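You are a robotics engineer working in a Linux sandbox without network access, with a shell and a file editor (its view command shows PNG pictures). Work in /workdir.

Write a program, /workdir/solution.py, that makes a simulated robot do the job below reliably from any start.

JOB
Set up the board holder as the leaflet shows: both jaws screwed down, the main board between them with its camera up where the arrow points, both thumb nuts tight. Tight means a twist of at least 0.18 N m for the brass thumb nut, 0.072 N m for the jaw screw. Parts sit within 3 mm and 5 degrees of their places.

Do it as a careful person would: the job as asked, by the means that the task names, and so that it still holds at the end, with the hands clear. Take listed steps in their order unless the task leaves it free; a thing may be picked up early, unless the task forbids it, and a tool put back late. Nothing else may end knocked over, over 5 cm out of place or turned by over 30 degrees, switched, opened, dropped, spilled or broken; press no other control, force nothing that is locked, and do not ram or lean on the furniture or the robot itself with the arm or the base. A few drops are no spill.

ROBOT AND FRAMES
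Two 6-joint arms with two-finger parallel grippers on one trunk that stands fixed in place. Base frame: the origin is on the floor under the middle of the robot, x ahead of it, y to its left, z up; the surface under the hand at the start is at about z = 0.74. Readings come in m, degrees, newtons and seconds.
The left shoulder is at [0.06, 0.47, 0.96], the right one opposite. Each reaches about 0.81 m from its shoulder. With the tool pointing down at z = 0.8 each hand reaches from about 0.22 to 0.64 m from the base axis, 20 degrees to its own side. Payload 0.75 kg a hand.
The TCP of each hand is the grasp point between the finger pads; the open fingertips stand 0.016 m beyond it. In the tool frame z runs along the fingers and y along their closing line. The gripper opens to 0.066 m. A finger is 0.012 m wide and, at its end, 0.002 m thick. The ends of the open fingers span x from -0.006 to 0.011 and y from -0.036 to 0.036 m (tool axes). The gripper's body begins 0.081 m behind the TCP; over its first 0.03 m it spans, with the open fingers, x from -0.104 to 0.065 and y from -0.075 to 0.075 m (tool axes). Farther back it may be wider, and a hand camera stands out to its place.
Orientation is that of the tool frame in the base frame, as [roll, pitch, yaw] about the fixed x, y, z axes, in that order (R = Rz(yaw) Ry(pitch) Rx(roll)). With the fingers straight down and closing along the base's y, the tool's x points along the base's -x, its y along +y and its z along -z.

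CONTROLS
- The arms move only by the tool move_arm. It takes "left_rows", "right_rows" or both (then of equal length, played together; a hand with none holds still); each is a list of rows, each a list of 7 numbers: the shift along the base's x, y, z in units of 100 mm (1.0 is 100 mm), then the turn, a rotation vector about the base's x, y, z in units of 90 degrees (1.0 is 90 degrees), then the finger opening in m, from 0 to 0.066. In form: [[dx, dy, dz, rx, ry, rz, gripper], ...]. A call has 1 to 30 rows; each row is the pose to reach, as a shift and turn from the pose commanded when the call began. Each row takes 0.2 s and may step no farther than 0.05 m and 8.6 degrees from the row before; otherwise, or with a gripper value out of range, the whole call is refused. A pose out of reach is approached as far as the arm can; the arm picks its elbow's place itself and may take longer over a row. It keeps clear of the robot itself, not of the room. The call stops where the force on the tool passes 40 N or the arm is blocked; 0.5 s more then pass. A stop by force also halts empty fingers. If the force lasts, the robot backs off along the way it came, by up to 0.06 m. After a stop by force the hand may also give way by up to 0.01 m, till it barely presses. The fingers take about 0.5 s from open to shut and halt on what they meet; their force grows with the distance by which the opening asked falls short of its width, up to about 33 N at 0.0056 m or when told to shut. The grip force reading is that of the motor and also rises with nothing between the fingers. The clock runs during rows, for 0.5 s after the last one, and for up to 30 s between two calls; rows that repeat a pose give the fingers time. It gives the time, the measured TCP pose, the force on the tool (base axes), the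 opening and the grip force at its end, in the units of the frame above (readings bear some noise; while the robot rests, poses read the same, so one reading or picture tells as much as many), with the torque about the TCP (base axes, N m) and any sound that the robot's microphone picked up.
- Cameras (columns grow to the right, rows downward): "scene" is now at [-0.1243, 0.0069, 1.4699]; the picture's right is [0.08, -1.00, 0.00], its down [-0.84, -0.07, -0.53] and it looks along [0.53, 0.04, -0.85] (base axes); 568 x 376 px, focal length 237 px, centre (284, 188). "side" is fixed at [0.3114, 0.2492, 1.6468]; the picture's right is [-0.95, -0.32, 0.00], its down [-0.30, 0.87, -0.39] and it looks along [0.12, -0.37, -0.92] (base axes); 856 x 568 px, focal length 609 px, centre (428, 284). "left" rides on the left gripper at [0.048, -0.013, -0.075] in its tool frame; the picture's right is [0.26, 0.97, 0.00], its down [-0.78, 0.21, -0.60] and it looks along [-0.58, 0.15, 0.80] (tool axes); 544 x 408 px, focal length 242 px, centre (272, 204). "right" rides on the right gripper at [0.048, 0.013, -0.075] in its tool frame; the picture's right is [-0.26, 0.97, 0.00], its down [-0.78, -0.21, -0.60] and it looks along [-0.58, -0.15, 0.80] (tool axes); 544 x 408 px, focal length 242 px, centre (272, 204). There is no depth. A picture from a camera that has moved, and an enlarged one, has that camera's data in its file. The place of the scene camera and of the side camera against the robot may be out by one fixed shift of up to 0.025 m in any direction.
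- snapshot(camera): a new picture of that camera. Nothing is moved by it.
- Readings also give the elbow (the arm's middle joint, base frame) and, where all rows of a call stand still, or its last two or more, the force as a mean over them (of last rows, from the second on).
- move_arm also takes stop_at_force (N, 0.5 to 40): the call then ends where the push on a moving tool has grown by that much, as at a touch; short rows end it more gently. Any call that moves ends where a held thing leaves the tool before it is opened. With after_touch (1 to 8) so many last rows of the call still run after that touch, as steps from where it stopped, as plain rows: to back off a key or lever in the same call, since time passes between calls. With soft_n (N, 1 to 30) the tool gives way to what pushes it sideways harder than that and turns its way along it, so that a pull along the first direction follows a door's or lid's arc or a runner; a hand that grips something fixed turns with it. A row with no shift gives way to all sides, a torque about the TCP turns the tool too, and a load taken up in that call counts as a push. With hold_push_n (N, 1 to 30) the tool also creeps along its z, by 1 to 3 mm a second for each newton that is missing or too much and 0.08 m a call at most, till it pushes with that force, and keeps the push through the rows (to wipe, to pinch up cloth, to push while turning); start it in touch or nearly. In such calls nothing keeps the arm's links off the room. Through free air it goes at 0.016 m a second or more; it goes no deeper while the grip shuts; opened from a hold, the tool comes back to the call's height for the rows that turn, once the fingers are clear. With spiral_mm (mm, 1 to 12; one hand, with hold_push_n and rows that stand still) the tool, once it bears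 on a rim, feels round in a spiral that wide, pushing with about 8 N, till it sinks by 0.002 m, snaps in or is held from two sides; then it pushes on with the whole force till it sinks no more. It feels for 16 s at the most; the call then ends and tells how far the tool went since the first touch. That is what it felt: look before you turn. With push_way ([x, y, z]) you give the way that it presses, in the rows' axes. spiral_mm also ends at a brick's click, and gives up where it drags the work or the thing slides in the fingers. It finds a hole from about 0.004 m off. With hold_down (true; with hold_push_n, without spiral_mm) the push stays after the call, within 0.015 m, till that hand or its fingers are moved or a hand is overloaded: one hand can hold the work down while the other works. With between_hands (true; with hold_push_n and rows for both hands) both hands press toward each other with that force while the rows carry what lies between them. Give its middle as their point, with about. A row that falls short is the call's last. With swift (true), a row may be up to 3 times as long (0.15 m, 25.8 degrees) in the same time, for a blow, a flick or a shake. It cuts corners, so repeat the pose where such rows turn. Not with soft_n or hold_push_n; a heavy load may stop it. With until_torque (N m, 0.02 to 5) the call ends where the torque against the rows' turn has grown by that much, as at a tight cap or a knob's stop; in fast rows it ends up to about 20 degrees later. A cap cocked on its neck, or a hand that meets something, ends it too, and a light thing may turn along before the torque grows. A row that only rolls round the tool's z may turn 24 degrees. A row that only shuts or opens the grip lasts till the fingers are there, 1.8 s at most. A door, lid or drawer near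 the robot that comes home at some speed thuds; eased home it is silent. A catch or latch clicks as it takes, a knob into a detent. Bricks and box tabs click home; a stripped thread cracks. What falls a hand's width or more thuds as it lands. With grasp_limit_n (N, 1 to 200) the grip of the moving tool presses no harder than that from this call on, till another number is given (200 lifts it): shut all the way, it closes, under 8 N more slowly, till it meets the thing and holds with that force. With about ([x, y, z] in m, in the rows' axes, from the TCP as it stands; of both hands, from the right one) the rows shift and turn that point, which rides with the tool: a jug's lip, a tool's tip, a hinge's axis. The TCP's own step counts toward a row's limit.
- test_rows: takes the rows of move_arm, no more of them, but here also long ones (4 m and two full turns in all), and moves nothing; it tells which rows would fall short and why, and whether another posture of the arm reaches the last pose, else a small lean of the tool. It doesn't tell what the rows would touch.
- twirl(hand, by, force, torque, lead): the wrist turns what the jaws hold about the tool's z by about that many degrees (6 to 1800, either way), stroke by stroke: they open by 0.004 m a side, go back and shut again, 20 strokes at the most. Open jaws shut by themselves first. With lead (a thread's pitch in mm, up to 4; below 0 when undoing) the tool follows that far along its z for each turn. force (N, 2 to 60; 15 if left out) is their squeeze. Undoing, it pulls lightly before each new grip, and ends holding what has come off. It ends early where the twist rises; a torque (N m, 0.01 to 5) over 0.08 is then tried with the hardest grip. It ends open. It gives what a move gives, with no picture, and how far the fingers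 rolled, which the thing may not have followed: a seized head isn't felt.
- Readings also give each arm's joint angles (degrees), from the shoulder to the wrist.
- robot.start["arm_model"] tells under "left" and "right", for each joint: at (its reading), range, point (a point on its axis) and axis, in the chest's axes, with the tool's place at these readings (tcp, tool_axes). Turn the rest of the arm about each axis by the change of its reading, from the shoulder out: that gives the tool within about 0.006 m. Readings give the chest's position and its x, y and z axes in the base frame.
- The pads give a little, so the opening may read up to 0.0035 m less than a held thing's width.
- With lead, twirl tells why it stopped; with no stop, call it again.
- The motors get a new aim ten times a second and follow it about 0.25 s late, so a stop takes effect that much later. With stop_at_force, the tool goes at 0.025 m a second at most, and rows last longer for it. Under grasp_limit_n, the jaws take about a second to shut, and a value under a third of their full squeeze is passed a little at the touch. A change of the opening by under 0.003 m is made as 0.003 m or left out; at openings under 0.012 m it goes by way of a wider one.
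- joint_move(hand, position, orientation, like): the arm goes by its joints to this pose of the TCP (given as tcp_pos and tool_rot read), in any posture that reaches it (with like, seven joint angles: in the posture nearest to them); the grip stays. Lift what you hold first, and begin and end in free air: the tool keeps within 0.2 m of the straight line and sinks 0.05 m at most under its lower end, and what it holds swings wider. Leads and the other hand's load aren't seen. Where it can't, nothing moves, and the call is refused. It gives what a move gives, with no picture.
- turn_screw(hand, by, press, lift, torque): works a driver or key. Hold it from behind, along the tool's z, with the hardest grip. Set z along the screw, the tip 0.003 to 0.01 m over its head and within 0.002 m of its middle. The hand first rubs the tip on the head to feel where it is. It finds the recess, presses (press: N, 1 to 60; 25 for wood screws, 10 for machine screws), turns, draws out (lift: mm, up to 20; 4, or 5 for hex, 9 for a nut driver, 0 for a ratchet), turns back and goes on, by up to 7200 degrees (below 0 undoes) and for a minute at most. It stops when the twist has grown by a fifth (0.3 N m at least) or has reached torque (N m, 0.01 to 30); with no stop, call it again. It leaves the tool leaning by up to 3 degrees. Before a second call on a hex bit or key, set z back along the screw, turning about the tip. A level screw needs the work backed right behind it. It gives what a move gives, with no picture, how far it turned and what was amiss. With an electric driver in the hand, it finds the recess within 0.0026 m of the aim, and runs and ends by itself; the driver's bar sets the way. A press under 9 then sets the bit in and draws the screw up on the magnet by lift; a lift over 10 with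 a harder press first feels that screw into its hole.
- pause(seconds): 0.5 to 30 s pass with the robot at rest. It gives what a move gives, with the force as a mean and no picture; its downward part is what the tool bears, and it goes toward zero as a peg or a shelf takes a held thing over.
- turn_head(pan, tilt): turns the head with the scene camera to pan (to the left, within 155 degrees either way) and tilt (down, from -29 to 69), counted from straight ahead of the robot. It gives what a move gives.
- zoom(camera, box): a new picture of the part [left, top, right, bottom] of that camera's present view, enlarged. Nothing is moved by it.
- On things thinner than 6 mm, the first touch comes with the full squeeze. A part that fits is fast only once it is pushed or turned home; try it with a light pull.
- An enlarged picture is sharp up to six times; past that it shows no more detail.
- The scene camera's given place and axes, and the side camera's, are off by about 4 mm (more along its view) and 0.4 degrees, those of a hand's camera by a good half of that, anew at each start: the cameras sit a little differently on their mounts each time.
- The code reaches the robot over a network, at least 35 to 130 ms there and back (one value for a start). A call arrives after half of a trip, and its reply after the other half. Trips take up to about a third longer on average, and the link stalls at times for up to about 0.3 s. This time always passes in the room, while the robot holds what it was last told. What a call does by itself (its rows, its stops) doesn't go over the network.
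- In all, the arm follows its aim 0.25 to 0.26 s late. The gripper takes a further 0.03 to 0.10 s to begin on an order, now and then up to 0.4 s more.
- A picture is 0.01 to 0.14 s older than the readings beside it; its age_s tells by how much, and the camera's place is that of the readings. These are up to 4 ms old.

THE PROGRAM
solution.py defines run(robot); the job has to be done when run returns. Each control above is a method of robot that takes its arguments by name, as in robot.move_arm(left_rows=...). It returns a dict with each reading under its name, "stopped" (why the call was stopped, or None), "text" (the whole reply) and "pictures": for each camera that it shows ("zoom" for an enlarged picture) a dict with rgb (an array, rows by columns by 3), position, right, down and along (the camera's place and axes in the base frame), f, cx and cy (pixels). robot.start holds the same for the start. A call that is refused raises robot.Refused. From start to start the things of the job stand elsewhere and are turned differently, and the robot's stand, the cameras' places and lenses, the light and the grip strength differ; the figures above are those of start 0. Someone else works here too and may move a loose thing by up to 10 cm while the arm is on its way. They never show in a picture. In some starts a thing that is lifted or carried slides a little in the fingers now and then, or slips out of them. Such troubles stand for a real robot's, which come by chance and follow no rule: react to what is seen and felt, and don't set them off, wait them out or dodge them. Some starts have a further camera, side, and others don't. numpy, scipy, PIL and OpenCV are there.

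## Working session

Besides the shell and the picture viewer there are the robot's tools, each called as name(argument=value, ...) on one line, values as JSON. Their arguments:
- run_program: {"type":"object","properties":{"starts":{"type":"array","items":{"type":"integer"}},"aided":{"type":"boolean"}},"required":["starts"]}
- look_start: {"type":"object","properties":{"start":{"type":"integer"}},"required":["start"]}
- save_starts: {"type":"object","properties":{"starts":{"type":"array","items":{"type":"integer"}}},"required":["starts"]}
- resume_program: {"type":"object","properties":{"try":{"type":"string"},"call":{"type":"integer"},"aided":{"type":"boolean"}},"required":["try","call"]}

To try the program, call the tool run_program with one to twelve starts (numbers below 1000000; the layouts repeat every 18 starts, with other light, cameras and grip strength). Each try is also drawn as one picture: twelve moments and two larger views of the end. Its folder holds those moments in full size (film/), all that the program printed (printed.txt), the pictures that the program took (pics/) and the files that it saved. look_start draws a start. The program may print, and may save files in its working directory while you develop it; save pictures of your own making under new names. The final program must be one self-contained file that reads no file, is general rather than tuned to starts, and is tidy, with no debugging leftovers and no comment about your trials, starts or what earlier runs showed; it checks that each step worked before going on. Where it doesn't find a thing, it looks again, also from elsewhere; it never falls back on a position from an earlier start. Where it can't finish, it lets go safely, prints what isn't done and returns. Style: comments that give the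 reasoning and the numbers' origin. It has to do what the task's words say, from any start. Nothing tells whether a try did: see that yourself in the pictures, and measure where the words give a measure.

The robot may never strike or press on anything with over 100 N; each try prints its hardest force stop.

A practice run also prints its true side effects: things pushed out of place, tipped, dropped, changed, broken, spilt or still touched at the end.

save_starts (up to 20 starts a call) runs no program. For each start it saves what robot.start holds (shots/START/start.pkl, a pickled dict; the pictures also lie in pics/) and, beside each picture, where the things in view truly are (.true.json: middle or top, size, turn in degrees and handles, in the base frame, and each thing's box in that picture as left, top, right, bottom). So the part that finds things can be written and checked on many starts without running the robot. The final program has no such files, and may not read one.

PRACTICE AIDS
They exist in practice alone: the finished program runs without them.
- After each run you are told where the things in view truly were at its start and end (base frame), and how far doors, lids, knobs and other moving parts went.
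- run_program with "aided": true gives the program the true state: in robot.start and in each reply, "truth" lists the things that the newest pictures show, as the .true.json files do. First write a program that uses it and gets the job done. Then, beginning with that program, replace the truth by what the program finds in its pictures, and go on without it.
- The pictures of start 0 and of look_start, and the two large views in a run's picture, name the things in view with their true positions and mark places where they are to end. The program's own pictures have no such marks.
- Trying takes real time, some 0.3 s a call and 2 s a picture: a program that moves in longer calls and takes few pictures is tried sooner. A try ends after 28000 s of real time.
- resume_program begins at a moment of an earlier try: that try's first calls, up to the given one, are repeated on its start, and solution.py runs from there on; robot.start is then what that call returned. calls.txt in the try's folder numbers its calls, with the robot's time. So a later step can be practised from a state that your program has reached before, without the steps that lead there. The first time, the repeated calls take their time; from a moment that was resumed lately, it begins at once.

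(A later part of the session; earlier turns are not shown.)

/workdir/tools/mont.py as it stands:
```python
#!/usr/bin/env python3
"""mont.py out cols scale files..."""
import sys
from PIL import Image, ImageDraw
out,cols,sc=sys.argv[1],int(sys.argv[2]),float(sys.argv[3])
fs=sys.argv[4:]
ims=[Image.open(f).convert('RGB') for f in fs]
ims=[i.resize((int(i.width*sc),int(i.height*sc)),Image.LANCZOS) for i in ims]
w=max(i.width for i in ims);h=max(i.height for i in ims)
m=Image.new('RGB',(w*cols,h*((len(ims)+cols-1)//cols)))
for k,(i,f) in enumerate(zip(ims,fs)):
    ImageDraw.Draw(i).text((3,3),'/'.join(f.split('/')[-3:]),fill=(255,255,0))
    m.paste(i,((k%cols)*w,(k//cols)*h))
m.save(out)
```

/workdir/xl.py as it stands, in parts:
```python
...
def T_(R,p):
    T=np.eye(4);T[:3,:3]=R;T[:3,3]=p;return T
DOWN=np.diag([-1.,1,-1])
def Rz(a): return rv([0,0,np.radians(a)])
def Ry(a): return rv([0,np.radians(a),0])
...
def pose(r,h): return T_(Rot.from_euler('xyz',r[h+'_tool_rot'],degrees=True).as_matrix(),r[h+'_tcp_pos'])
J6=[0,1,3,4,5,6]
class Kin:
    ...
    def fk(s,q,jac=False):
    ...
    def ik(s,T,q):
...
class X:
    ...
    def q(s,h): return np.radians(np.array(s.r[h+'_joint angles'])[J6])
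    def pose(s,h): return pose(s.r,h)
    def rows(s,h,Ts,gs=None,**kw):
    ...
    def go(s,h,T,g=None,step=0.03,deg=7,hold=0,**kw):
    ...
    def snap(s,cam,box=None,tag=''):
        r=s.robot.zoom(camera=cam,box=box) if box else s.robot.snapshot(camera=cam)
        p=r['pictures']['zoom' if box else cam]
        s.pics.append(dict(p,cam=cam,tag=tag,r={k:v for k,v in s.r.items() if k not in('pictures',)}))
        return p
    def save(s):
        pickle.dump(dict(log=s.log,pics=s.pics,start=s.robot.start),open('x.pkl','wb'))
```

```bash
cd /workdir; cat runs/003*/printed.txt; ls runs/003*/pics; tools/mont.py /tmp/a.png 2 1.5 $(ls runs/003*/pics/*left.png | tail -4)
```

```text
arrive 6.2 [-4.4  2.7 -0.2  0.4 -0.2 -0.1] [ 0.31 -0.89  1.74 -0.45 -0.69  0.39] [-9.2, 9.5, 0.8] [-0.22, -0.13, 0.01]
pause 7.8 [-3.8  2.7 -0.3  0.4 -0.3  0. ] [ 0.29 -0.85  1.68 -0.53 -0.74  0.5 ] [-8.9, 8.9, 0.6] [-0.2, -0.08, -0.01]
pause 11.3 [-3.6  2.4 -0.3  0.4 -0.4  0. ] [ 0.33 -0.82  1.63 -0.61 -0.78  0.56] [-6.9, 7.9, 2.3] [-0.2, -0.07, 0.03]
ax0 1 12.2 [-4.1  2.  -1.   0.4 -0.3  0. ] [ 0.37 -0.73  1.6  -0.53 -0.78  0.57] [-9.2, 9.9, 0.8] [-0.21, -0.12, 0.04]
ax0 2 13.1 [-4.6  1.6 -0.9  0.4 -0.3  0. ] [ 0.43 -0.75  1.62 -0.53 -0.78  0.64] [-9.6, 10.2, 1.8] [-0.26, -0.13, 0.06]
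ax0 3 13.9 [-4.   2.1 -0.9  0.4 -0.3  0.1] [ 0.35 -0.75  1.61 -0.53 -0.77  0.65] [-10.2, 11.4, 1.4] [-0.21, -0.11, 0.05]
ax0 4 14.7 [-4.5  1.6 -1.3  0.4 -0.3  0.1] [ 0.42 -0.71  1.63 -0.53 -0.82  0.73] [-10.0, 10.9, 1.8] [-0.2, -0.12, 0.03]
ax0 6 15.5 [-3.8  2.2 -0.7  0.4 -0.3  0.1] [ 0.32 -0.76  1.61 -0.53 -0.75  0.62] [-10.1, 10.4, 0.7] [-0.23, -0.15, 0.06]
ax0 8 16.3 [-4.5  1.5 -0.9  0.5 -0.3  0. ] [ 0.45 -0.7   1.52 -0.6  -0.66  0.68] [-9.8, 10.3, 0.9] [-0.23, -0.14, 0.06]
ax0 7 17.1 [-3.3  1.4 -0.7  0.5 -0.3  0. ] [ 0.37 -0.52  1.14 -0.6  -0.46  0.59] [-9.6, 10.3, 0.9] [-0.19, -0.12, 0.0]
ax0 6 17.9 [-2.2  1.3 -0.7  0.5 -0.3  0. ] [ 0.29 -0.34  0.8  -0.6  -0.3   0.51] [1.1, -1.6, 2.4] [0.15, 0.18, 0.01]
ax0 5 18.7 [-1.3  1.4 -0.9  0.5 -0.3  0. ] [ 0.21 -0.21  0.59 -0.6  -0.22  0.43] [0.6, -1.2, 0.8] [0.12, 0.19, 0.04]
ax0 4 19.4 [-2.2  3.2 -3.8  0.7 -0.1  0. ] [ 0.15 -0.16  1.09 -0.59 -0.48  0.37] [6.8, -7.2, 1.2] [0.16, 0.15, 0.06]
ax0 3 20.2 [-1.6  3.6 -5.1  0.8 -0.  -0. ] [ 0.07  0.08  0.9  -0.59 -0.39  0.29] [6.4, -6.8, -0.1] [0.13, 0.18, 0.04]
ax0 2 21.0 [-1.4  4.7 -6.5  0.9  0.1 -0. ] [-0.03  0.17  1.02 -0.58 -0.46  0.19] [7.2, -8.0, -1.5] [0.16, 0.2, 0.0]
ax0 1 21.8 [-1.   4.1 -6.7  0.9  0.1  0.1] [-0.02  0.34  0.74 -0.58 -0.35  0.3 ] [6.3, -6.3, -1.1] [0.17, 0.18, -0.01]
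ax0 0 22.6 [-0.5  3.6 -6.7  0.9  0.1  0.1] [-0.02  0.49  0.46 -0.58 -0.21  0.3 ] [5.7, -7.2, 0.2] [0.13, 0.2, 0.0]
ax1 1 23.4 [-1.   2.7 -7.5  0.9  0.1  0.1] [ 0.08  0.63  0.36 -0.58 -0.25  0.41] [7.5, -8.8, -1.9] [0.13, 0.21, 0.02]
ax1 2 24.1 [-1.2  2.5 -8.4  1.   0.2  0.1] [ 0.11  0.81  0.2  -0.57 -0.13  0.43] [8.9, -9.7, -1.8] [0.17, 0.21, 0.02]
ax1 3 24.9 [ -3.2   3.1 -11.1   1.3   0.4   0.1] [ 0.25  0.94  0.52 -0.63 -0.23  0.59] [10.1, -11.4, -2.9] [0.13, 0.17, 0.03]
ax1 4 25.7 [ -4.6   3.9 -12.8   1.4   0.6  -0. ] [ 0.27  0.93  0.89 -0.55 -0.39  0.49] [10.0, -11.9, -4.6] [0.17, 0.17, 0.01]
ax1 6 26.5 [ -4.5   3.9 -13.8   1.5   0.6  -0. ] [ 0.29  1.1   0.8  -0.63 -0.38  0.54] [11.3, -13.1, -4.3] [0.14, 0.19, 0.09]
ax1 8 27.3 [ -3.6   2.8 -13.6   1.5   0.6  -0. ] [ 0.3   1.36  0.24 -0.64 -0.1   0.55] [11.9, -12.3, -3.8] [0.17, 0.21, 0.04]
ax1 7 28.1 [ -4.    4.3 -13.9   1.5   0.6   0.1] [ 0.22  1.12  0.78 -0.63 -0.39  0.57] [12.0, -12.3, -4.5] [0.15, 0.23, 0.03]
ax1 6 28.8 [ -3.9   5.4 -13.7   1.5   0.6   0.1] [ 0.13  0.95  1.05 -0.63 -0.5   0.48] [2.6, -3.2, -4.7] [-0.16, -0.13, 0.01]
ax1 5 29.6 [ -3.8   6.3 -13.    1.5   0.6   0.1] [ 0.06  0.77  1.26 -0.63 -0.52  0.4 ] [-1.9, 1.9, -4.4] [-0.23, -0.12, -0.02]
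ax1 4 30.4 [ -3.8   6.1 -11.9   1.4   0.5   0.1] [ 0.07  0.59  1.36 -0.64 -0.58  0.42] [2.5, -1.8, -3.2] [-0.05, 0.0, -0.01]
ax1 3 31.2 [ -4.1   6.6 -11.9   1.3   0.5   0.1] [ 0.03  0.42  1.68 -0.56 -0.81  0.36] [2.7, -2.3, -3.5] [-0.05, 0.02, -0.01]
ax1 2 32.0 [ -3.5   6.1 -10.3   1.2   0.3   0.1] [ 0.05  0.28  1.61 -0.64 -0.81  0.41] [-3.8, 4.9, -2.4] [-0.19, -0.18, -0.03]
ax1 1 32.8 [ -3.7   6.6 -10.1   1.2   0.3   0.1] [ 0.03  0.16  1.81 -0.64 -0.88  0.39] [-2.9, 5.4, -3.5] [-0.2, -0.17, 0.0]
ax1 0 33.5 [-2.7  5.6 -6.8  1.   0.1  0.1] [ 0.03 -0.06  1.52 -0.65 -0.66  0.39] [-4.4, 7.3, -2.0] [-0.19, -0.12, -0.01]
ax2 1 34.3 [-2.5  5.4 -7.1  1.   0.1  0.1] [ 0.03  0.02  1.43 -0.65 -0.65  0.38] [-4.6, 4.8, -1.8] [-0.2, -0.16, 0.04]
ax2 2 35.1 [-2.5  5.4 -7.7  1.   0.2  0.1] [ 0.    0.12  1.37 -0.57 -0.62  0.32] [-5.2, 5.7, -1.7] [-0.21, -0.14, -0.06]
ax2 3 35.9 [-3.   5.2 -8.3  1.1  0.2  0.1] [ 0.08  0.18  1.38 -0.64 -0.61  0.43] [-0.8, 0.2, -2.9] [-0.21, -0.11, -0.02]
ax2 4 36.7 [-3.3  5.5 -9.1  1.1  0.3  0.1] [ 0.06  0.21  1.49 -0.56 -0.68  0.37] [-3.8, 4.7, -3.1] [-0.19, -0.13, 0.06]
ax2 6 37.4 [ -3.5   5.2 -10.    1.2   0.3   0.1] [ 0.12  0.35  1.41 -0.63 -0.67  0.46] [-4.0, 4.7, -2.1] [-0.21, -0.13, 0.02]
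ax2 8 38.2 [ -2.9   4.5 -10.3   1.2   0.3   0.1] [ 0.12  0.55  1.07 -0.63 -0.54  0.46] [-0.7, 2.0, -3.6] [-0.14, -0.09, 0.02]
ax2 7 39.0 [-2.8  4.4 -9.1  1.2  0.3  0.1] [ 0.12  0.48  0.96 -0.63 -0.36  0.46] [-1.9, 1.8, -2.3] [-0.09, -0.05, 0.01]
ax2 6 39.8 [-2.8  4.3 -8.   1.2  0.3  0.1] [ 0.13  0.41  0.88 -0.63 -0.2   0.46] [-0.3, 1.8, -2.3] [0.0, 0.07, 0.0]
ax2 5 40.6 [-2.6  4.1 -6.9  1.1  0.2  0.1] [ 0.13  0.27  0.91 -0.64 -0.23  0.47] [-0.2, 1.1, -0.5] [0.18, 0.18, -0.04]
ax2 4 41.4 [-2.4  3.3 -5.8  1.   0.1  0.1] [ 0.18  0.23  0.76 -0.65 -0.19  0.52] [1.9, -2.1, -0.2] [0.17, 0.17, -0.04]
ax2 3 42.1 [-2.2  2.9 -4.8  0.9  0.   0.1] [ 0.19  0.13  0.74 -0.65 -0.21  0.54] [1.4, -2.5, 1.1] [0.16, 0.23, 0.02]
ax2 2 42.9 [-1.8  2.3 -3.9  0.7 -0.1  0.1] [ 0.18  0.05  0.71 -0.59 -0.31  0.5 ] [3.2, -2.9, 0.5] [0.16, 0.17, 0.01]
ax2 1 43.7 [-1.5  2.  -3.   0.6 -0.2  0.1] [ 0.18 -0.04  0.7  -0.6  -0.35  0.51] [3.2, -3.6, 1.0] [0.22, 0.18, 0.02]
ax2 0 44.5 [-1.1  1.7 -2.3  0.5 -0.3  0.1] [ 0.17 -0.1   0.66 -0.6  -0.4   0.51] [5.0, -3.9, 1.7] [0.17, 0.19, -0.01]
rot0 0.5 45.3 [-1.6  2.2 -2.4  0.1 -0.2  0.1] [ 0.05 -0.4   1.26 -0.23 -0.92  0.24] [-3.3, 3.4, 0.9] [-0.2, -0.14, 0.0]
rot0 1 46.1 [-1.6  4.1 -2.3  0.4 -0.4  0.1] [ 0.04 -0.64  1.71 -0.61 -1.03  0.39] [-6.1, 6.9, 1.4] [-0.22, -0.12, 0.01]
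rot0 2 46.9 [-2.3  4.  -1.2  0.1 -0.1  0.2] [-0.05 -0.85  1.87 -0.16 -1.01  0.23] [-10.1, 10.8, 1.1] [-0.23, -0.1, 0.03]
rot0 3 47.7 [-1.8  3.9 -0.9  0.4 -0.4 -0.1] [ 0.08 -0.79  1.71 -0.61 -0.88  0.23] [-9.6, 11.1, 2.1] [-0.18, -0.14, -0.04]
rot0 2.5 48.5 [-2.4  1.9 -1.9  0.4 -0.1 -0.1] [ 0.18 -0.32  1.01 -0.36 -0.46  0.23] [4.4, -5.5, 0.9] [0.21, 0.08, -0.02]
rot0 2 49.3 [-2.8  2.2 -3.6  0.9 -0.2 -0.1] [ 0.35 -0.04  0.85 -0.79 -0.25  0.55] [6.2, -6.3, 0.7] [0.15, 0.18, 0.0]
rot0 1 50.1 [-2.6  4.2 -8.9  1.4  0.1 -0.1] [ 0.23  0.56  0.79 -0.93 -0.24  0.48] [9.4, -10.8, -1.2] [0.23, 0.11, -0.01]
rot0 0 50.9 [ -3.9   4.3 -13.2   1.6   0.6  -0.1] [ 0.24  1.1   0.64 -0.69 -0.16  0.4 ] [11.5, -12.0, -3.1] [0.21, 0.1, -0.02]
rot1 0.5 51.6 [ -5.1   3.5 -13.1   1.2   0.4  -0.2] [ 0.35  0.73  1.32 -0.56 -0.9   0.35] [7.7, -8.4, -4.5] [0.05, -0.09, 0.01]
rot1 1 52.4 [ -5.9   4.3 -12.9   1.4   0.4  -0.3] [ 0.4   0.58  1.57 -0.7  -0.86  0.34] [-0.4, -0.4, -4.3] [-0.12, -0.22, 0.0]
rot1 2 53.2 [-4.8  4.5 -7.9  1.2  0.   0.1] [ 0.35 -0.07  1.76 -0.85 -0.83  0.71] [-5.0, 5.5, -2.1] [-0.06, -0.23, -0.01]
rot1 3 54.0 [-4.1  4.4 -4.5  0.7 -0.2 -0.1] [ 0.23 -0.63  2.13 -0.64 -1.14  0.29] [-7.7, 8.2, -0.4] [-0.15, -0.21, -0.03]
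rot1 2.5 54.8 [-3.5  3.6 -3.3  0.6  0.2 -0.1] [ 0.11 -0.36  1.38 -0.28 -0.45  0.07] [-8.0, 7.8, 0.7] [-0.09, -0.06, 0.03]
rot1 2 55.5 [-1.8  3.2 -3.3  0.5  0.2 -0.1] [-0.02 -0.11  0.89 -0.21 -0.28 -0.07] [4.6, -3.6, 0.0] [0.1, 0.23, 0.03]
rot1 1 56.3 [-1.6  4.7 -8.6  0.9  0.5 -0. ] [-0.13  0.52  0.78 -0.27 -0.31 -0.05] [7.0, -6.8, -1.9] [0.04, 0.12, 0.02]
rot1 0 57.1 [ -3.    5.5 -14.4   1.2   0.7   0.1] [-0.05  0.99  1.1  -0.32 -0.73  0.17] [12.0, -12.9, -4.4] [0.1, 0.24, 0.05]
rot2 0.5 57.9 [ -3.7   6.5 -14.1   1.4   0.8   0.1] [-0.05  0.87  1.26 -0.38 -0.56  0.19] [4.1, -2.8, -5.6] [-0.21, -0.13, 0.02]
rot2 1 58.7 [ -4.3   5.7 -14.    1.6   0.6   0.2] [ 0.15  0.92  1.16 -0.66 -0.48  0.61] [6.9, -7.6, -5.2] [-0.1, -0.01, 0.04]
rot2 2 59.5 [ -4.8   5.2 -13.8   1.5   0.7  -0.1] [ 0.2   0.86  1.24 -0.56 -0.56  0.31] [8.6, -8.5, -4.8] [0.16, 0.05, -0.07]
rot2 3 60.2 [ -4.9   5.3 -12.4   1.7   0.8  -0.2] [ 0.21  0.86  0.94 -0.59 -0.04  0.23] [-2.5, 2.4, -4.4] [-0.23, -0.11, 0.02]
rot2 2.5 61.1 [ -3.5   4.  -12.4   1.3   0.5   0.2] [ 0.18  0.89  0.87 -0.57 -0.51  0.6 ] [6.9, -7.7, -4.7] [-0.04, 0.04, 0.05]
rot2 2 61.9 [ -3.6   4.2 -12.2   1.3   0.4   0.1] [ 0.18  0.83  0.96 -0.58 -0.53  0.51] [-1.7, 0.7, -4.0] [-0.26, -0.13, 0.03]
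rot2 1 62.7 [ -3.6   4.2 -11.9   1.3   0.4   0.2] [ 0.19  0.79  0.96 -0.6  -0.51  0.62] [-0.5, -0.1, -3.9] [-0.25, -0.11, 0.03]
rot2 0 63.5 [ -3.7   4.3 -12.    1.3   0.5   0.2] [ 0.17  0.81  0.94 -0.55 -0.45  0.58] [4.6, -4.0, -4.4] [-0.1, 0.0, 0.02]
0.03
clock: 66.8
left_tcp_pos: [0.4164, 0.0844, 0.809]
left_tool_rot: [178.7, -0.4, -179.8]
left_ft_force: [8.1, -8.8, -4.0]
left_mean force: [8.03, -8.73, -3.82]
left_wrist_torque: [-0.05, 0.08, 0.0]
left_gripper_width: 0.0
left_grasp_force: 26.3
left_joint angles: [47.5, 45.2, 0.0, 68.5, -0.6, 67.5, 47.9]
left_elbow: [0.2321, 0.2821, 1.1288]
right_tcp_pos: [0.3286, -0.4474, 1.007]
right_tool_rot: [179.2, 0.0, 179.9]
right_ft_force: [1.7, 0.1, 0.2]
right_mean force: [0.66, 0.0, -0.28]
right_wrist_torque: [-0.06, 0.0, 0.01]
right_gripper_width: 0.066
right_grasp_force: 0.0
right_joint angles: [4.2, -15.9, 0.0, 117.0, 0.8, 78.8, 4.0]
right_elbow: [0.0351, -0.4719, 1.265]
left joints allow a turn about the tool's z of: [220.0, -120.0]
chest position: [-0.0, 0.0, 0.9601]
chest axes: [[1.0, 0.0, 0.0], [0.0, 1.0, 0.0], [0.0, 0.0, 1.0]]
head pan, tilt: [-0.1, 51.8]
000_left.json
000_left.png
000_right.json
000_right.png
000_scene.json
000_scene.png
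000_side.json
000_side.png
007_left.json
007_left.png
083_left.json
083_left.png
085_left.json
085_left.png
088_left.json
088_left.png
```

View /tmp/a.png

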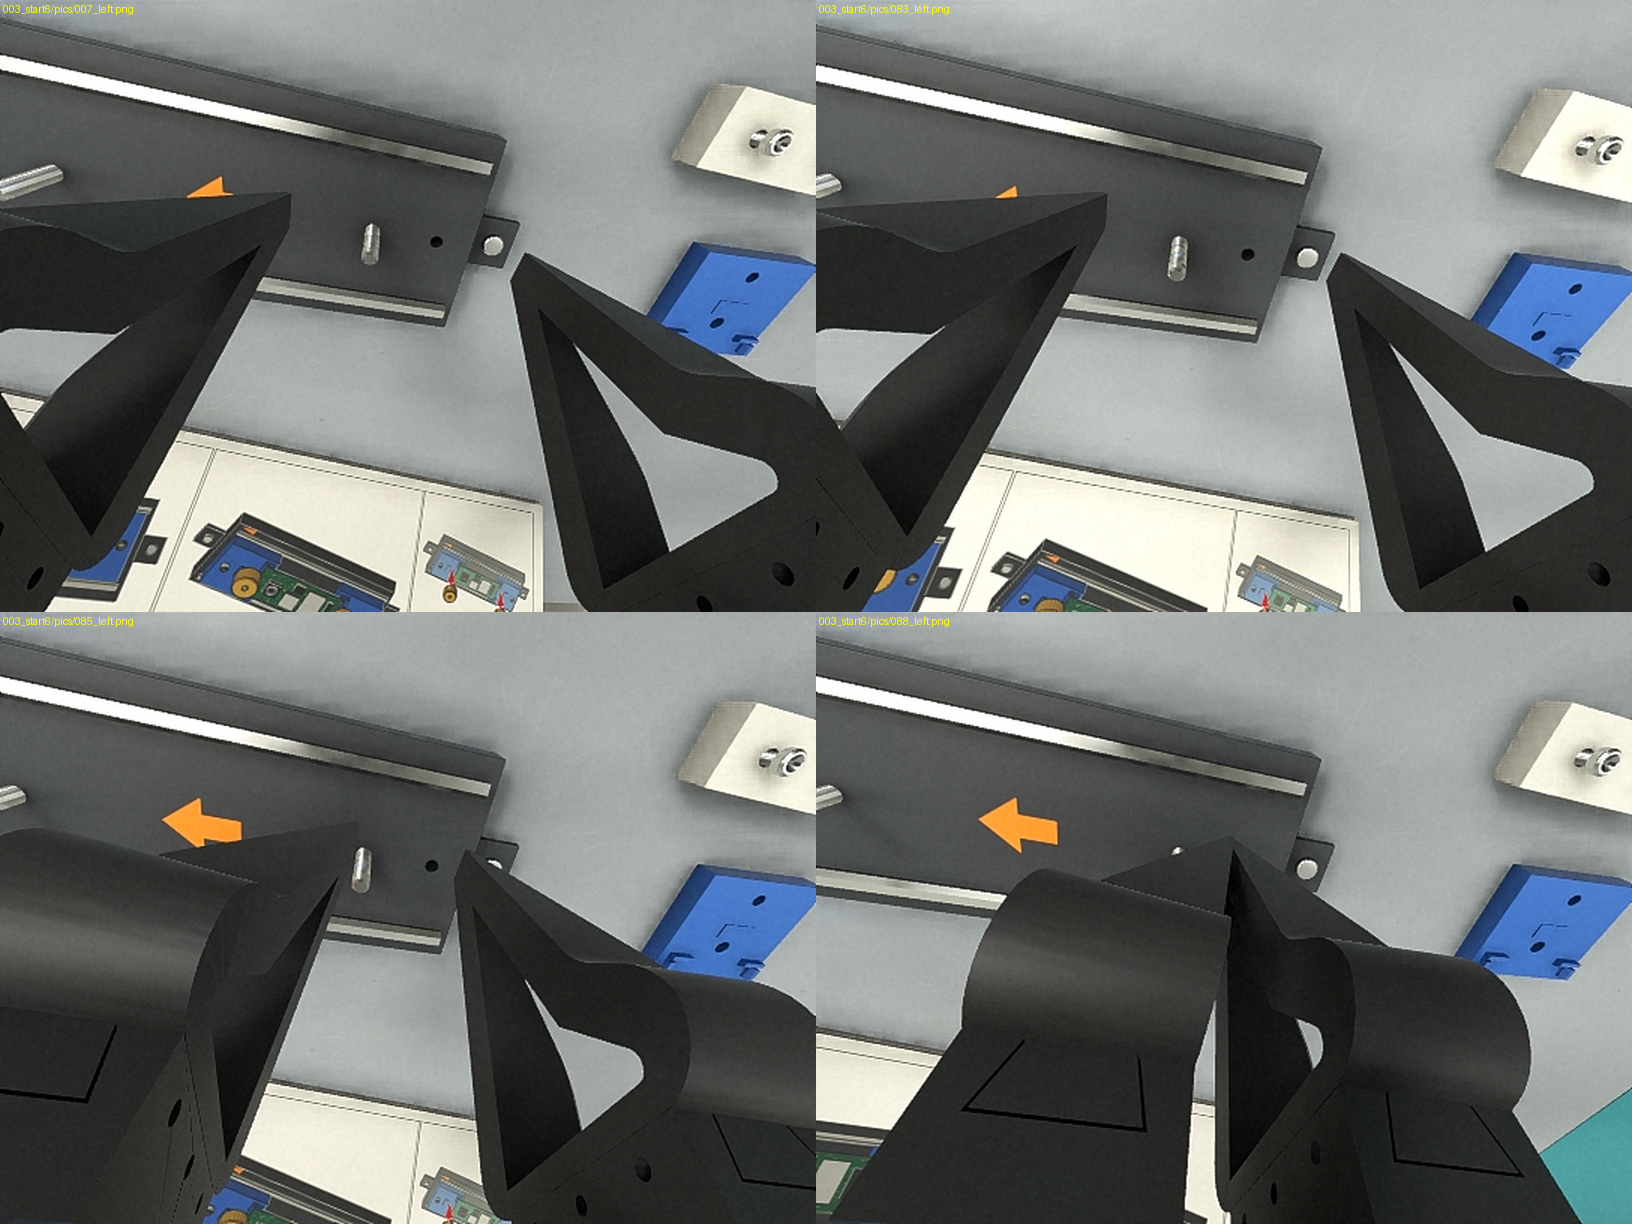

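```bash
cd /workdir; cat > solution.py <<'E'
import sys; sys.path.insert(0,'/workdir')
from xl import *
def run(robot):
    x=X(robot);h='left';k=x.kin[h]
    x.go('right',T_(DOWN,[0.33,-0.45,1.0]))
    T0=T_(DOWN,[0.42,0.08,0.86])
    x.go(h,T0)
    q0=k.ik(T0,x.q(h))
    seq=list(np.arange(0,3.01,0.15))+list(np.arange(2.85,-1.6,-0.15))+list(np.arange(-1.35,1.6,0.15))
    for d in seq:
        x.rows(h,[k.fk(q0+np.radians(d)*np.array([.6,1,1,1,1,1]))])
    x.save()
E
cat > tools/plot.py <<'E'
import numpy as np, cv2
def plot(panels,out,cols=3,w=520,h=330):
    """panels: list of (title,[(x,y),...])"""
    C=[(200,0,0),(0,140,0),(0,0,220),(200,120,0),(150,0,150),(0,150,150)]
    ims=[]
    for t,cs in panels:
        im=np.full((h,w,3),255,np.uint8)
        X=np.concatenate([np.asarray(c[0],float) for c in cs]);Y=np.concatenate([np.asarray(c[1],float) for c in cs])
        x0,x1,y0,y1=X.min(),X.max()+1e-9,Y.min(),Y.max()+1e-9
        f=lambda x,y:(int(45+(x-x0)/(x1-x0)*(w-55)),int(h-20-(y-y0)/(y1-y0)*(h-40)))
        for v in np.linspace(y0,y1,5):
            cv2.line(im,f(x0,v),f(x1,v),(225,225,225));cv2.putText(im,'%.3g'%v,(0,f(x0,v)[1]),0,.38,(0,0,0))
        for v in np.linspace(x0,x1,5):
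            cv2.line(im,f(v,y0),f(v,y1),(225,225,225));cv2.putText(im,'%.3g'%v,(f(v,y0)[0]-20,h-5),0,.38,(0,0,0))
        for i,c in enumerate(cs):
            P=[f(a,b) for a,b in zip(c[0],c[1])]
            if len(c)<3:
                for a,b in zip(P,P[1:]): cv2.line(im,a,b,C[i%6])
            for a in P: cv2.circle(im,a,2,C[i%6],-1)
        cv2.putText(im,t,(60,13),0,.5,(0,0,0));ims.append(im)
    while len(ims)%cols: ims.append(ims[0]*0+255)
    cv2.imwrite(out,np.vstack([np.hstack(ims[i:i+cols]) for i in range(0,len(ims),cols)])[...,::-1])
E
```

```text
(no output)
```

run_program(starts=[6,9])

```text
start 6: the program ran to its end; ended at 62 s after 73 calls; force stops 0; side effects: none; picture: runs/004_start6/film.png
truly, at the start (base frame, m): blue holder jaw middle [0.443, 0.269, 0.748], turned -177.0 degrees; blue holder jaw middle [0.459, -0.175, 0.748], turned -16.0 degrees; green main board middle [0.316, 0.036, 0.748], turned -94.0 degrees; jaw screw middle [0.37, 0.255, 0.755], turned -90.0 degrees; jaw screw middle [0.37, 0.219, 0.755], turned -90.0 degrees; brass thumb nut middle [0.274, -0.116, 0.746], turned -11.0 degrees; brass thumb nut middle [0.273, -0.166, 0.746], turned -116.0 degrees; stubby screwdriver middle [0.305, 0.262, 0.756], turned -90.0 degrees; leaflet middle [0.706, 0.036, 0.873], turned -102.0 degrees
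truly, at the end (base frame, m): blue holder jaw middle [0.443, 0.269, 0.748], turned -177.0 degrees; blue holder jaw middle [0.459, -0.175, 0.748], turned -16.0 degrees; green main board middle [0.316, 0.036, 0.748], turned -94.0 degrees; jaw screw middle [0.37, 0.255, 0.755], turned -90.0 degrees; jaw screw middle [0.37, 0.219, 0.755], turned -90.0 degrees; brass thumb nut middle [0.274, -0.116, 0.746], turned -11.0 degrees; brass thumb nut middle [0.273, -0.166, 0.746], turned -116.0 degrees; stubby screwdriver middle [0.305, 0.262, 0.756], turned -90.0 degrees; yellow screwdriver middle [0.318, -0.685, 0.81], turned 137.0 degrees; leaflet middle [0.706, 0.036, 0.873], turned -102.0 degrees

start 9: the program ran to its end; ended at 64 s after 73 calls; force stops 0; side effects: none; picture: runs/004_start9/film.png
truly, at the start (base frame, m): blue holder jaw middle [0.476, 0.139, 0.748], turned -98.0 degrees; blue holder jaw middle [0.39, -0.258, 0.748], turned -4.0 degrees; green main board middle [0.266, 0.039, 0.742], turned -93.0 degrees; jaw screw middle [0.32, 0.155, 0.755], turned -90.0 degrees; jaw screw middle [0.32, 0.119, 0.755], turned -90.0 degrees; brass thumb nut middle [0.235, -0.176, 0.746], turned -57.0 degrees; brass thumb nut middle [0.239, -0.251, 0.746], turned -27.0 degrees; stubby screwdriver middle [0.227, 0.18, 0.756], turned -79.0 degrees; leaflet middle [0.614, -0.174, 0.873], turned -93.0 degrees
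truly, at the end (base frame, m): blue holder jaw middle [0.476, 0.139, 0.748], turned -98.0 degrees; blue holder jaw middle [0.39, -0.258, 0.748], turned -4.0 degrees; green main board middle [0.266, 0.039, 0.742], turned -93.0 degrees; jaw screw middle [0.32, 0.155, 0.755], turned -90.0 degrees; jaw screw middle [0.32, 0.119, 0.755], turned -90.0 degrees; brass thumb nut middle [0.235, -0.176, 0.746], turned -57.0 degrees; brass thumb nut middle [0.239, -0.251, 0.746], turned -27.0 degrees; stubby screwdriver middle [0.227, 0.18, 0.756], turned -79.0 degrees; leaflet middle [0.614, -0.174, 0.873], turned -93.0 degrees; yellow screwdriver middle [0.268, -0.785, 0.81], turned 137.0 degrees
```

```bash
cd /workdir; cat > /tmp/j.py <<'E'
import sys,glob; sys.path[:0]=['/workdir','/workdir/tools']
from xl import *
from plot import plot
P=[['j%d'%j,[]] for j in range(6)]
for f in sorted(glob.glob('runs/00[45]*/x.pkl')):
    d=pickle.load(open(f,'rb'));k=Kin(d['start'],'left')
    L=[l for l in d['log'] if l[0]=='left']
    qr=np.array([np.array(l[2]['left_joint angles'])[J6] for l in L])
    qc=np.degrees([k.ik(l[1],np.radians(q)) for l,q in zip(L,qr)])
    qm=np.degrees([k.ik(pose(l[2],'left'),np.radians(q)) for l,q in zip(L,qr)])
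    print((qm-qr).mean(0),(qm-qr).std(0))
    for j in range(6): P[j][1].append((qc[:,j]-qc[0,j],qm[:,j]-qc[0,j]))
plot(P,'/tmp/a.png')
E
python3 /tmp/j.py; ls -la --time-style=full-iso runs/00[45]*/{solution.py,x.pkl}
```

```text
[ 0.0037  0.0076 -0.0077  0.0102  0.0037 -0.01  ] [0.0326 0.0482 0.0641 0.0413 0.0594 0.0468]
[-0.0249 -0.0265 -0.012   0.0043  0.0258 -0.0399] [0.0342 0.0417 0.0624 0.0414 0.0509 0.0457]
-rw-r--r-- 1 agent agent     426 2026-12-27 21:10:29.896149182 +0000 runs/004_start6/solution.py
-rw-r--r-- 1 agent agent 3585360 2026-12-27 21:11:00.052537409 +0000 runs/004_start6/x.pkl
-rw-r--r-- 1 agent agent     426 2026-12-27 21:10:30.124274179 +0000 runs/004_start9/solution.py
-rw-r--r-- 1 agent agent 3585923 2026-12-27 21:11:01.311330057 +0000 runs/004_start9/x.pkl
```

View /tmp/a.png

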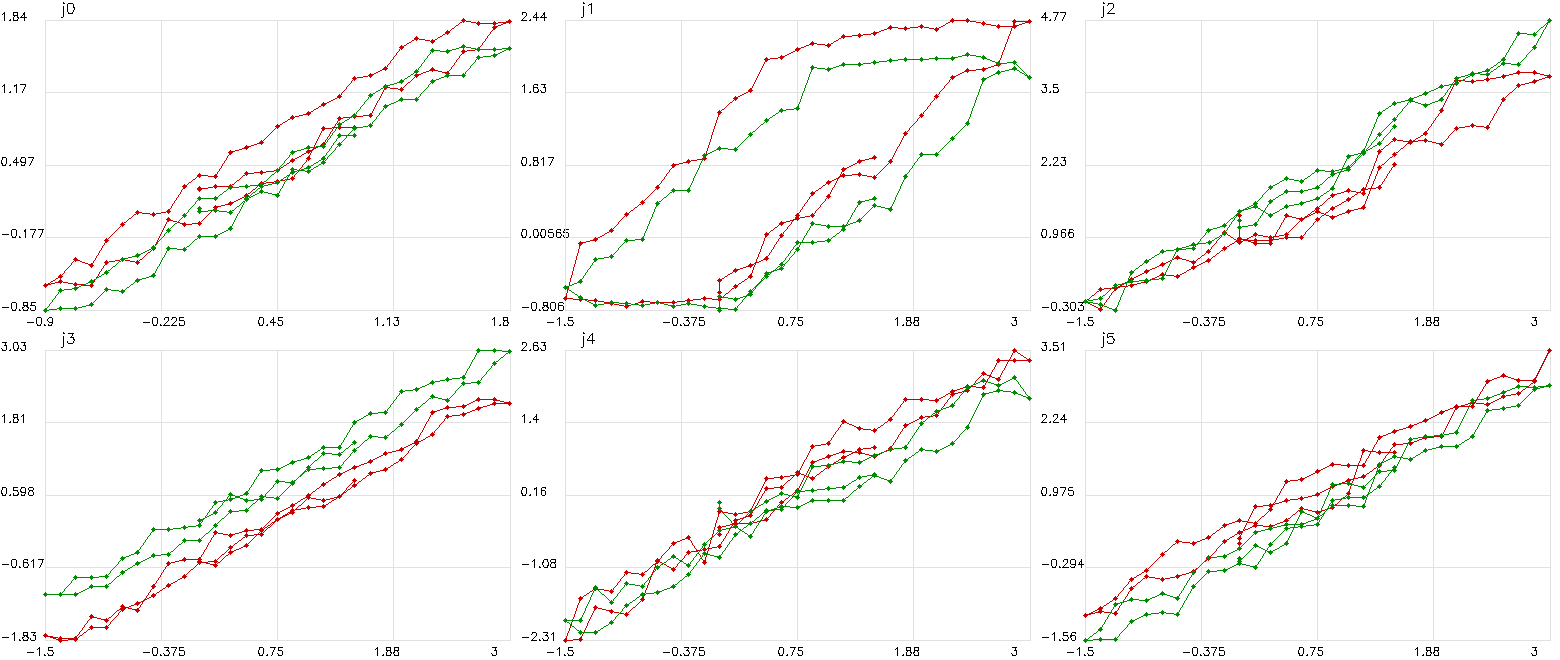

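```bash
cd /workdir; cat > /tmp/j.py <<'E'
import sys,glob; sys.path[:0]=['/workdir','/workdir/tools']
from xl import *
from plot import plot
P=[['tau vs cmd-meas j%d'%j,[]] for j in range(6)]+[['cart err %d'%j,[]] for j in range(3)]
for f in sorted(glob.glob('runs/00[345]*/x.pkl')):
    d=pickle.load(open(f,'rb'));k=Kin(d['start'],'left')
    L=[l for l in d['log'] if l[0]=='left']
    qr=np.array([np.array(l[2]['left_joint angles'])[J6] for l in L])
    qc=np.degrees([k.ik(l[1],np.radians(q)) for l,q in zip(L,qr)])
    qm=np.degrees([k.ik(pose(l[2],'left'),np.radians(q)) for l,q in zip(L,qr)])
    tau=np.array([k.fk(np.radians(q),True)[1].T@np.r_[l[2]['left_ft_force'],l[2]['left_wrist_torque']] for l,q in zip(L,qr)])
    for j in range(6): P[j][1].append((qc[:,j]-qm[:,j],tau[:,j],0))
    if '004' in f:
      for j in range(3): P[6+j][1].append((np.arange(len(L)),[1000*(pose(l[2],'left')[j,3]-l[1][j,3]) for l in L]))
plot(P,'/tmp/a.png',h=280)
E
python3 /tmp/j.py
```

```text
(no output)
```

View /tmp/a.png

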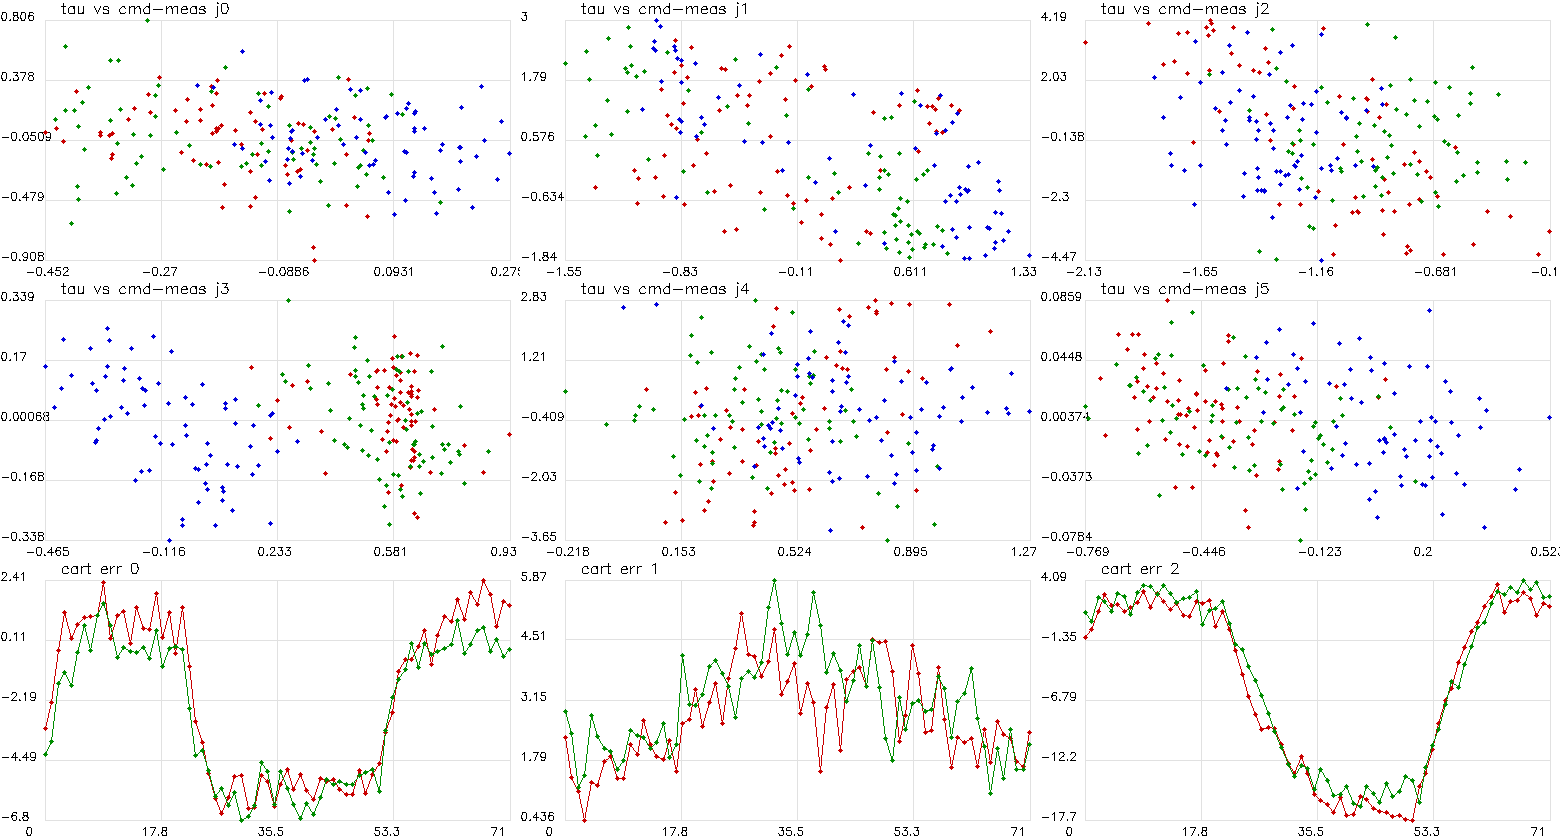

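```bash
cd /workdir; cat > solution.py <<'E'
import sys; sys.path.insert(0,'/workdir')
from xl import *
def proj(p,X):
    d=np.array(X)-p['position']; z=d@p['along']
    return np.array([p['cx']+p['f']*(d@p['right'])/z,p['cy']+p['f']*(d@p['down'])/z])
def run(robot):
    x=X(robot)
    st=robot.start
    x.go('right',T_(DOWN,[0.33,-0.45,1.0]))
    def view(h,P,yaw,lean,dist,tag,zoom=2):
        R=Rz(yaw)@Ry(-lean)@DOWN
        s=1 if h=='left' else -1
        cam=np.array([0.048,-0.013*s,-0.075]);al=np.array([-0.58,0.15*s,0.8]);dn=np.array([-0.78,0.21*s,-0.6])
        ray=al-0.36*dn;ray/=np.linalg.norm(ray)
        p=np.array(P)-R@(cam+ray*dist)
        up=x.cmd[h].copy();up[2,3]=max(up[2,3],0.84);x.go(h,up)
        x.go(h,T_(R,[p[0],p[1],max(p[2],0.84)]));x.go(h,T_(R,p))
        x.snap(h,tag=tag)
        if zoom: x.snap(h,[136,10,408,214],tag=tag+'z')
    for yaw,lean in[(-45,0),(-90,10),(0,-10),(-130,0)]:
        view('left',[0.443,0.269,0.75],yaw,lean,0.15,'jaw')
    for yaw,lean in[(-45,0),(-90,20),(0,30)]:
        view('left',[0.37,0.237,0.755],yaw,lean,0.15,'block')
    for yaw,lean in[(-45,0),(-90,10),(0,10)]:
        view('left',[0.316,0.036,0.75],yaw,lean,0.17,'board')
    for yaw,lean,dy,dist in[(-45,10,0.06,.16),(-90,10,0.06,.17),(0,15,0.06,.17),(-20,20,0,.22),(-50,25,-0.03,.2),(-70,30,0,.2)]:
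        view('left',[0.436,0.022+dy,0.755],yaw,lean,dist,'base')
    x.go('left',T_(DOWN,[0.35,0.2,0.9]))
    for g in(0.066,0.058,0.044,0.028,0.009,0):
        x.go('left',T_(DOWN,[0.42,0.42,0.83]),g=g,hold=3);x.snap('left',tag='fing');x.snap('left',[136,90,408,294],tag='fingz')
    for roll in(0,90):
        T=T_(Ry(-80)@DOWN@Rz(roll),[0.42,0.2,0.93]);x.go('left',T,g=0.03)
        u=proj(st['pictures']['side'],T[:3,3]-T[:3,2]*0.04)
        x.snap('side',[int(u[0]-105),int(u[1]-70),int(u[0]+105),int(u[1]+70)],tag='prof')
    x.go('left',T_(DOWN,[0.3,0.42,0.95]))
    for yaw,lean in[(45,0),(90,25)]:
        view('right',[0.274,-0.116,0.75],yaw,lean,0.14,'nut')
    for yaw,lean,dy,dist in[(45,10,-0.06,.16),(90,15,-0.06,.17),(0,20,-0.06,.17),(20,20,0,.22)]:
        view('right',[0.436,0.022+dy,0.755],yaw,lean,dist,'base')
    x.go('right',T_(DOWN,[0.35,-0.2,0.9]))
    for g in(0.066,0.058,0.044,0.028,0.009,0):
        x.go('right',T_(DOWN,[0.36,-0.3,0.83]),g=g,hold=3);x.snap('right',tag='fing');x.snap('right',[136,90,408,294],tag='fingz')
    x.save()
E
cat > tools/xp.py <<'E'
#!/usr/bin/env python3
"""xp.py pkl cols scale idx... : montage of stored pictures"""
import sys,pickle
from PIL import Image, ImageDraw
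d=pickle.load(open(sys.argv[1],'rb'))['pics']
if len(sys.argv)==2: print([(i,p['cam'],p['tag']) for i,p in enumerate(d)]);sys.exit()
cols,sc=int(sys.argv[2]),float(sys.argv[3]);idx=[int(i) for i in sys.argv[4:]]
ims=[Image.fromarray(d[i]['rgb']) for i in idx]
ims=[i.resize((int(i.width*sc),int(i.height*sc)),Image.LANCZOS) for i in ims]
w=max(i.width for i in ims);h=max(i.height for i in ims)
m=Image.new('RGB',(w*cols,h*((len(ims)+cols-1)//cols)))
for k,(i,f) in enumerate(zip(ims,idx)):
    ImageDraw.Draw(i).text((3,3),'%d %s %s'%(f,d[f]['cam'],d[f]['tag']),fill=(255,0,0))
    m.paste(i,((k%cols)*w,(k//cols)*h))
m.save('/tmp/a.png')
E
chmod +x tools/xp.py
```

```text
(no output)
```

run_program(starts=[6])

```text
start 6: the program ran to its end; ended at 132 s after 154 calls; force stops 0; side effects: none; picture: runs/005_start6/film.png
truly, at the start (base frame, m): blue holder jaw middle [0.443, 0.269, 0.748], turned -177.0 degrees; blue holder jaw middle [0.459, -0.175, 0.748], turned -16.0 degrees; green main board middle [0.316, 0.036, 0.748], turned -94.0 degrees; jaw screw middle [0.37, 0.255, 0.755], turned -90.0 degrees; jaw screw middle [0.37, 0.219, 0.755], turned -90.0 degrees; brass thumb nut middle [0.274, -0.116, 0.746], turned -11.0 degrees; brass thumb nut middle [0.273, -0.166, 0.746], turned -116.0 degrees; stubby screwdriver middle [0.305, 0.262, 0.756], turned -90.0 degrees; leaflet middle [0.706, 0.036, 0.873], turned -102.0 degrees
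truly, at the end (base frame, m): blue holder jaw middle [0.443, 0.269, 0.748], turned -177.0 degrees; blue holder jaw middle [0.459, -0.175, 0.748], turned -16.0 degrees; green main board middle [0.316, 0.036, 0.748], turned -94.0 degrees; jaw screw middle [0.37, 0.255, 0.755], turned -90.0 degrees; jaw screw middle [0.37, 0.219, 0.755], turned -90.0 degrees; brass thumb nut middle [0.274, -0.116, 0.746], turned -11.0 degrees; brass thumb nut middle [0.273, -0.166, 0.746], turned -116.0 degrees; stubby screwdriver middle [0.305, 0.262, 0.756], turned -90.0 degrees; yellow screwdriver middle [0.318, -0.685, 0.81], turned 137.0 degrees
```

```bash
cd /workdir; cat runs/005*/printed.txt; tools/xp.py runs/005_start6/x.pkl;  tools/xp.py runs/005_start6/x.pkl 3 1 1 3 7 9 13 15 21 25 49
```

```text
[(0, 'left', 'jaw'), (1, 'left', 'jawz'), (2, 'left', 'jaw'), (3, 'left', 'jawz'), (4, 'left', 'jaw'), (5, 'left', 'jawz'), (6, 'left', 'jaw'), (7, 'left', 'jawz'), (8, 'left', 'block'), (9, 'left', 'blockz'), (10, 'left', 'block'), (11, 'left', 'blockz'), (12, 'left', 'block'), (13, 'left', 'blockz'), (14, 'left', 'board'), (15, 'left', 'boardz'), (16, 'left', 'board'), (17, 'left', 'boardz'), (18, 'left', 'board'), (19, 'left', 'boardz'), (20, 'left', 'base'), (21, 'left', 'basez'), (22, 'left', 'base'), (23, 'left', 'basez'), (24, 'left', 'base'), (25, 'left', 'basez'), (26, 'left', 'base'), (27, 'left', 'basez'), (28, 'left', 'base'), (29, 'left', 'basez'), (30, 'left', 'base'), (31, 'left', 'basez'), (32, 'left', 'fing'), (33, 'left', 'fingz'), (34, 'left', 'fing'), (35, 'left', 'fingz'), (36, 'left', 'fing'), (37, 'left', 'fingz'), (38, 'left', 'fing'), (39, 'left', 'fingz'), (40, 'left', 'fing'), (41, 'left', 'fingz'), (42, 'left', 'fing'), (43, 'left', 'fingz'), (44, 'side',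 'prof'), (45, 'side', 'prof'), (46, 'right', 'nut'), (47, 'right', 'nutz'), (48, 'right', 'nut'), (49, 'right', 'nutz'), (50, 'right', 'base'), (51, 'right', 'basez'), (52, 'right', 'base'), (53, 'right', 'basez'), (54, 'right', 'base'), (55, 'right', 'basez'), (56, 'right', 'base'), (57, 'right', 'basez'), (58, 'right', 'fing'), (59, 'right', 'fingz'), (60, 'right', 'fing'), (61, 'right', 'fingz'), (62, 'right', 'fing'), (63, 'right', 'fingz'), (64, 'right', 'fing'), (65, 'right', 'fingz'), (66, 'right', 'fing'), (67, 'right', 'fingz'), (68, 'right', 'fing'), (69, 'right', 'fingz')]
```

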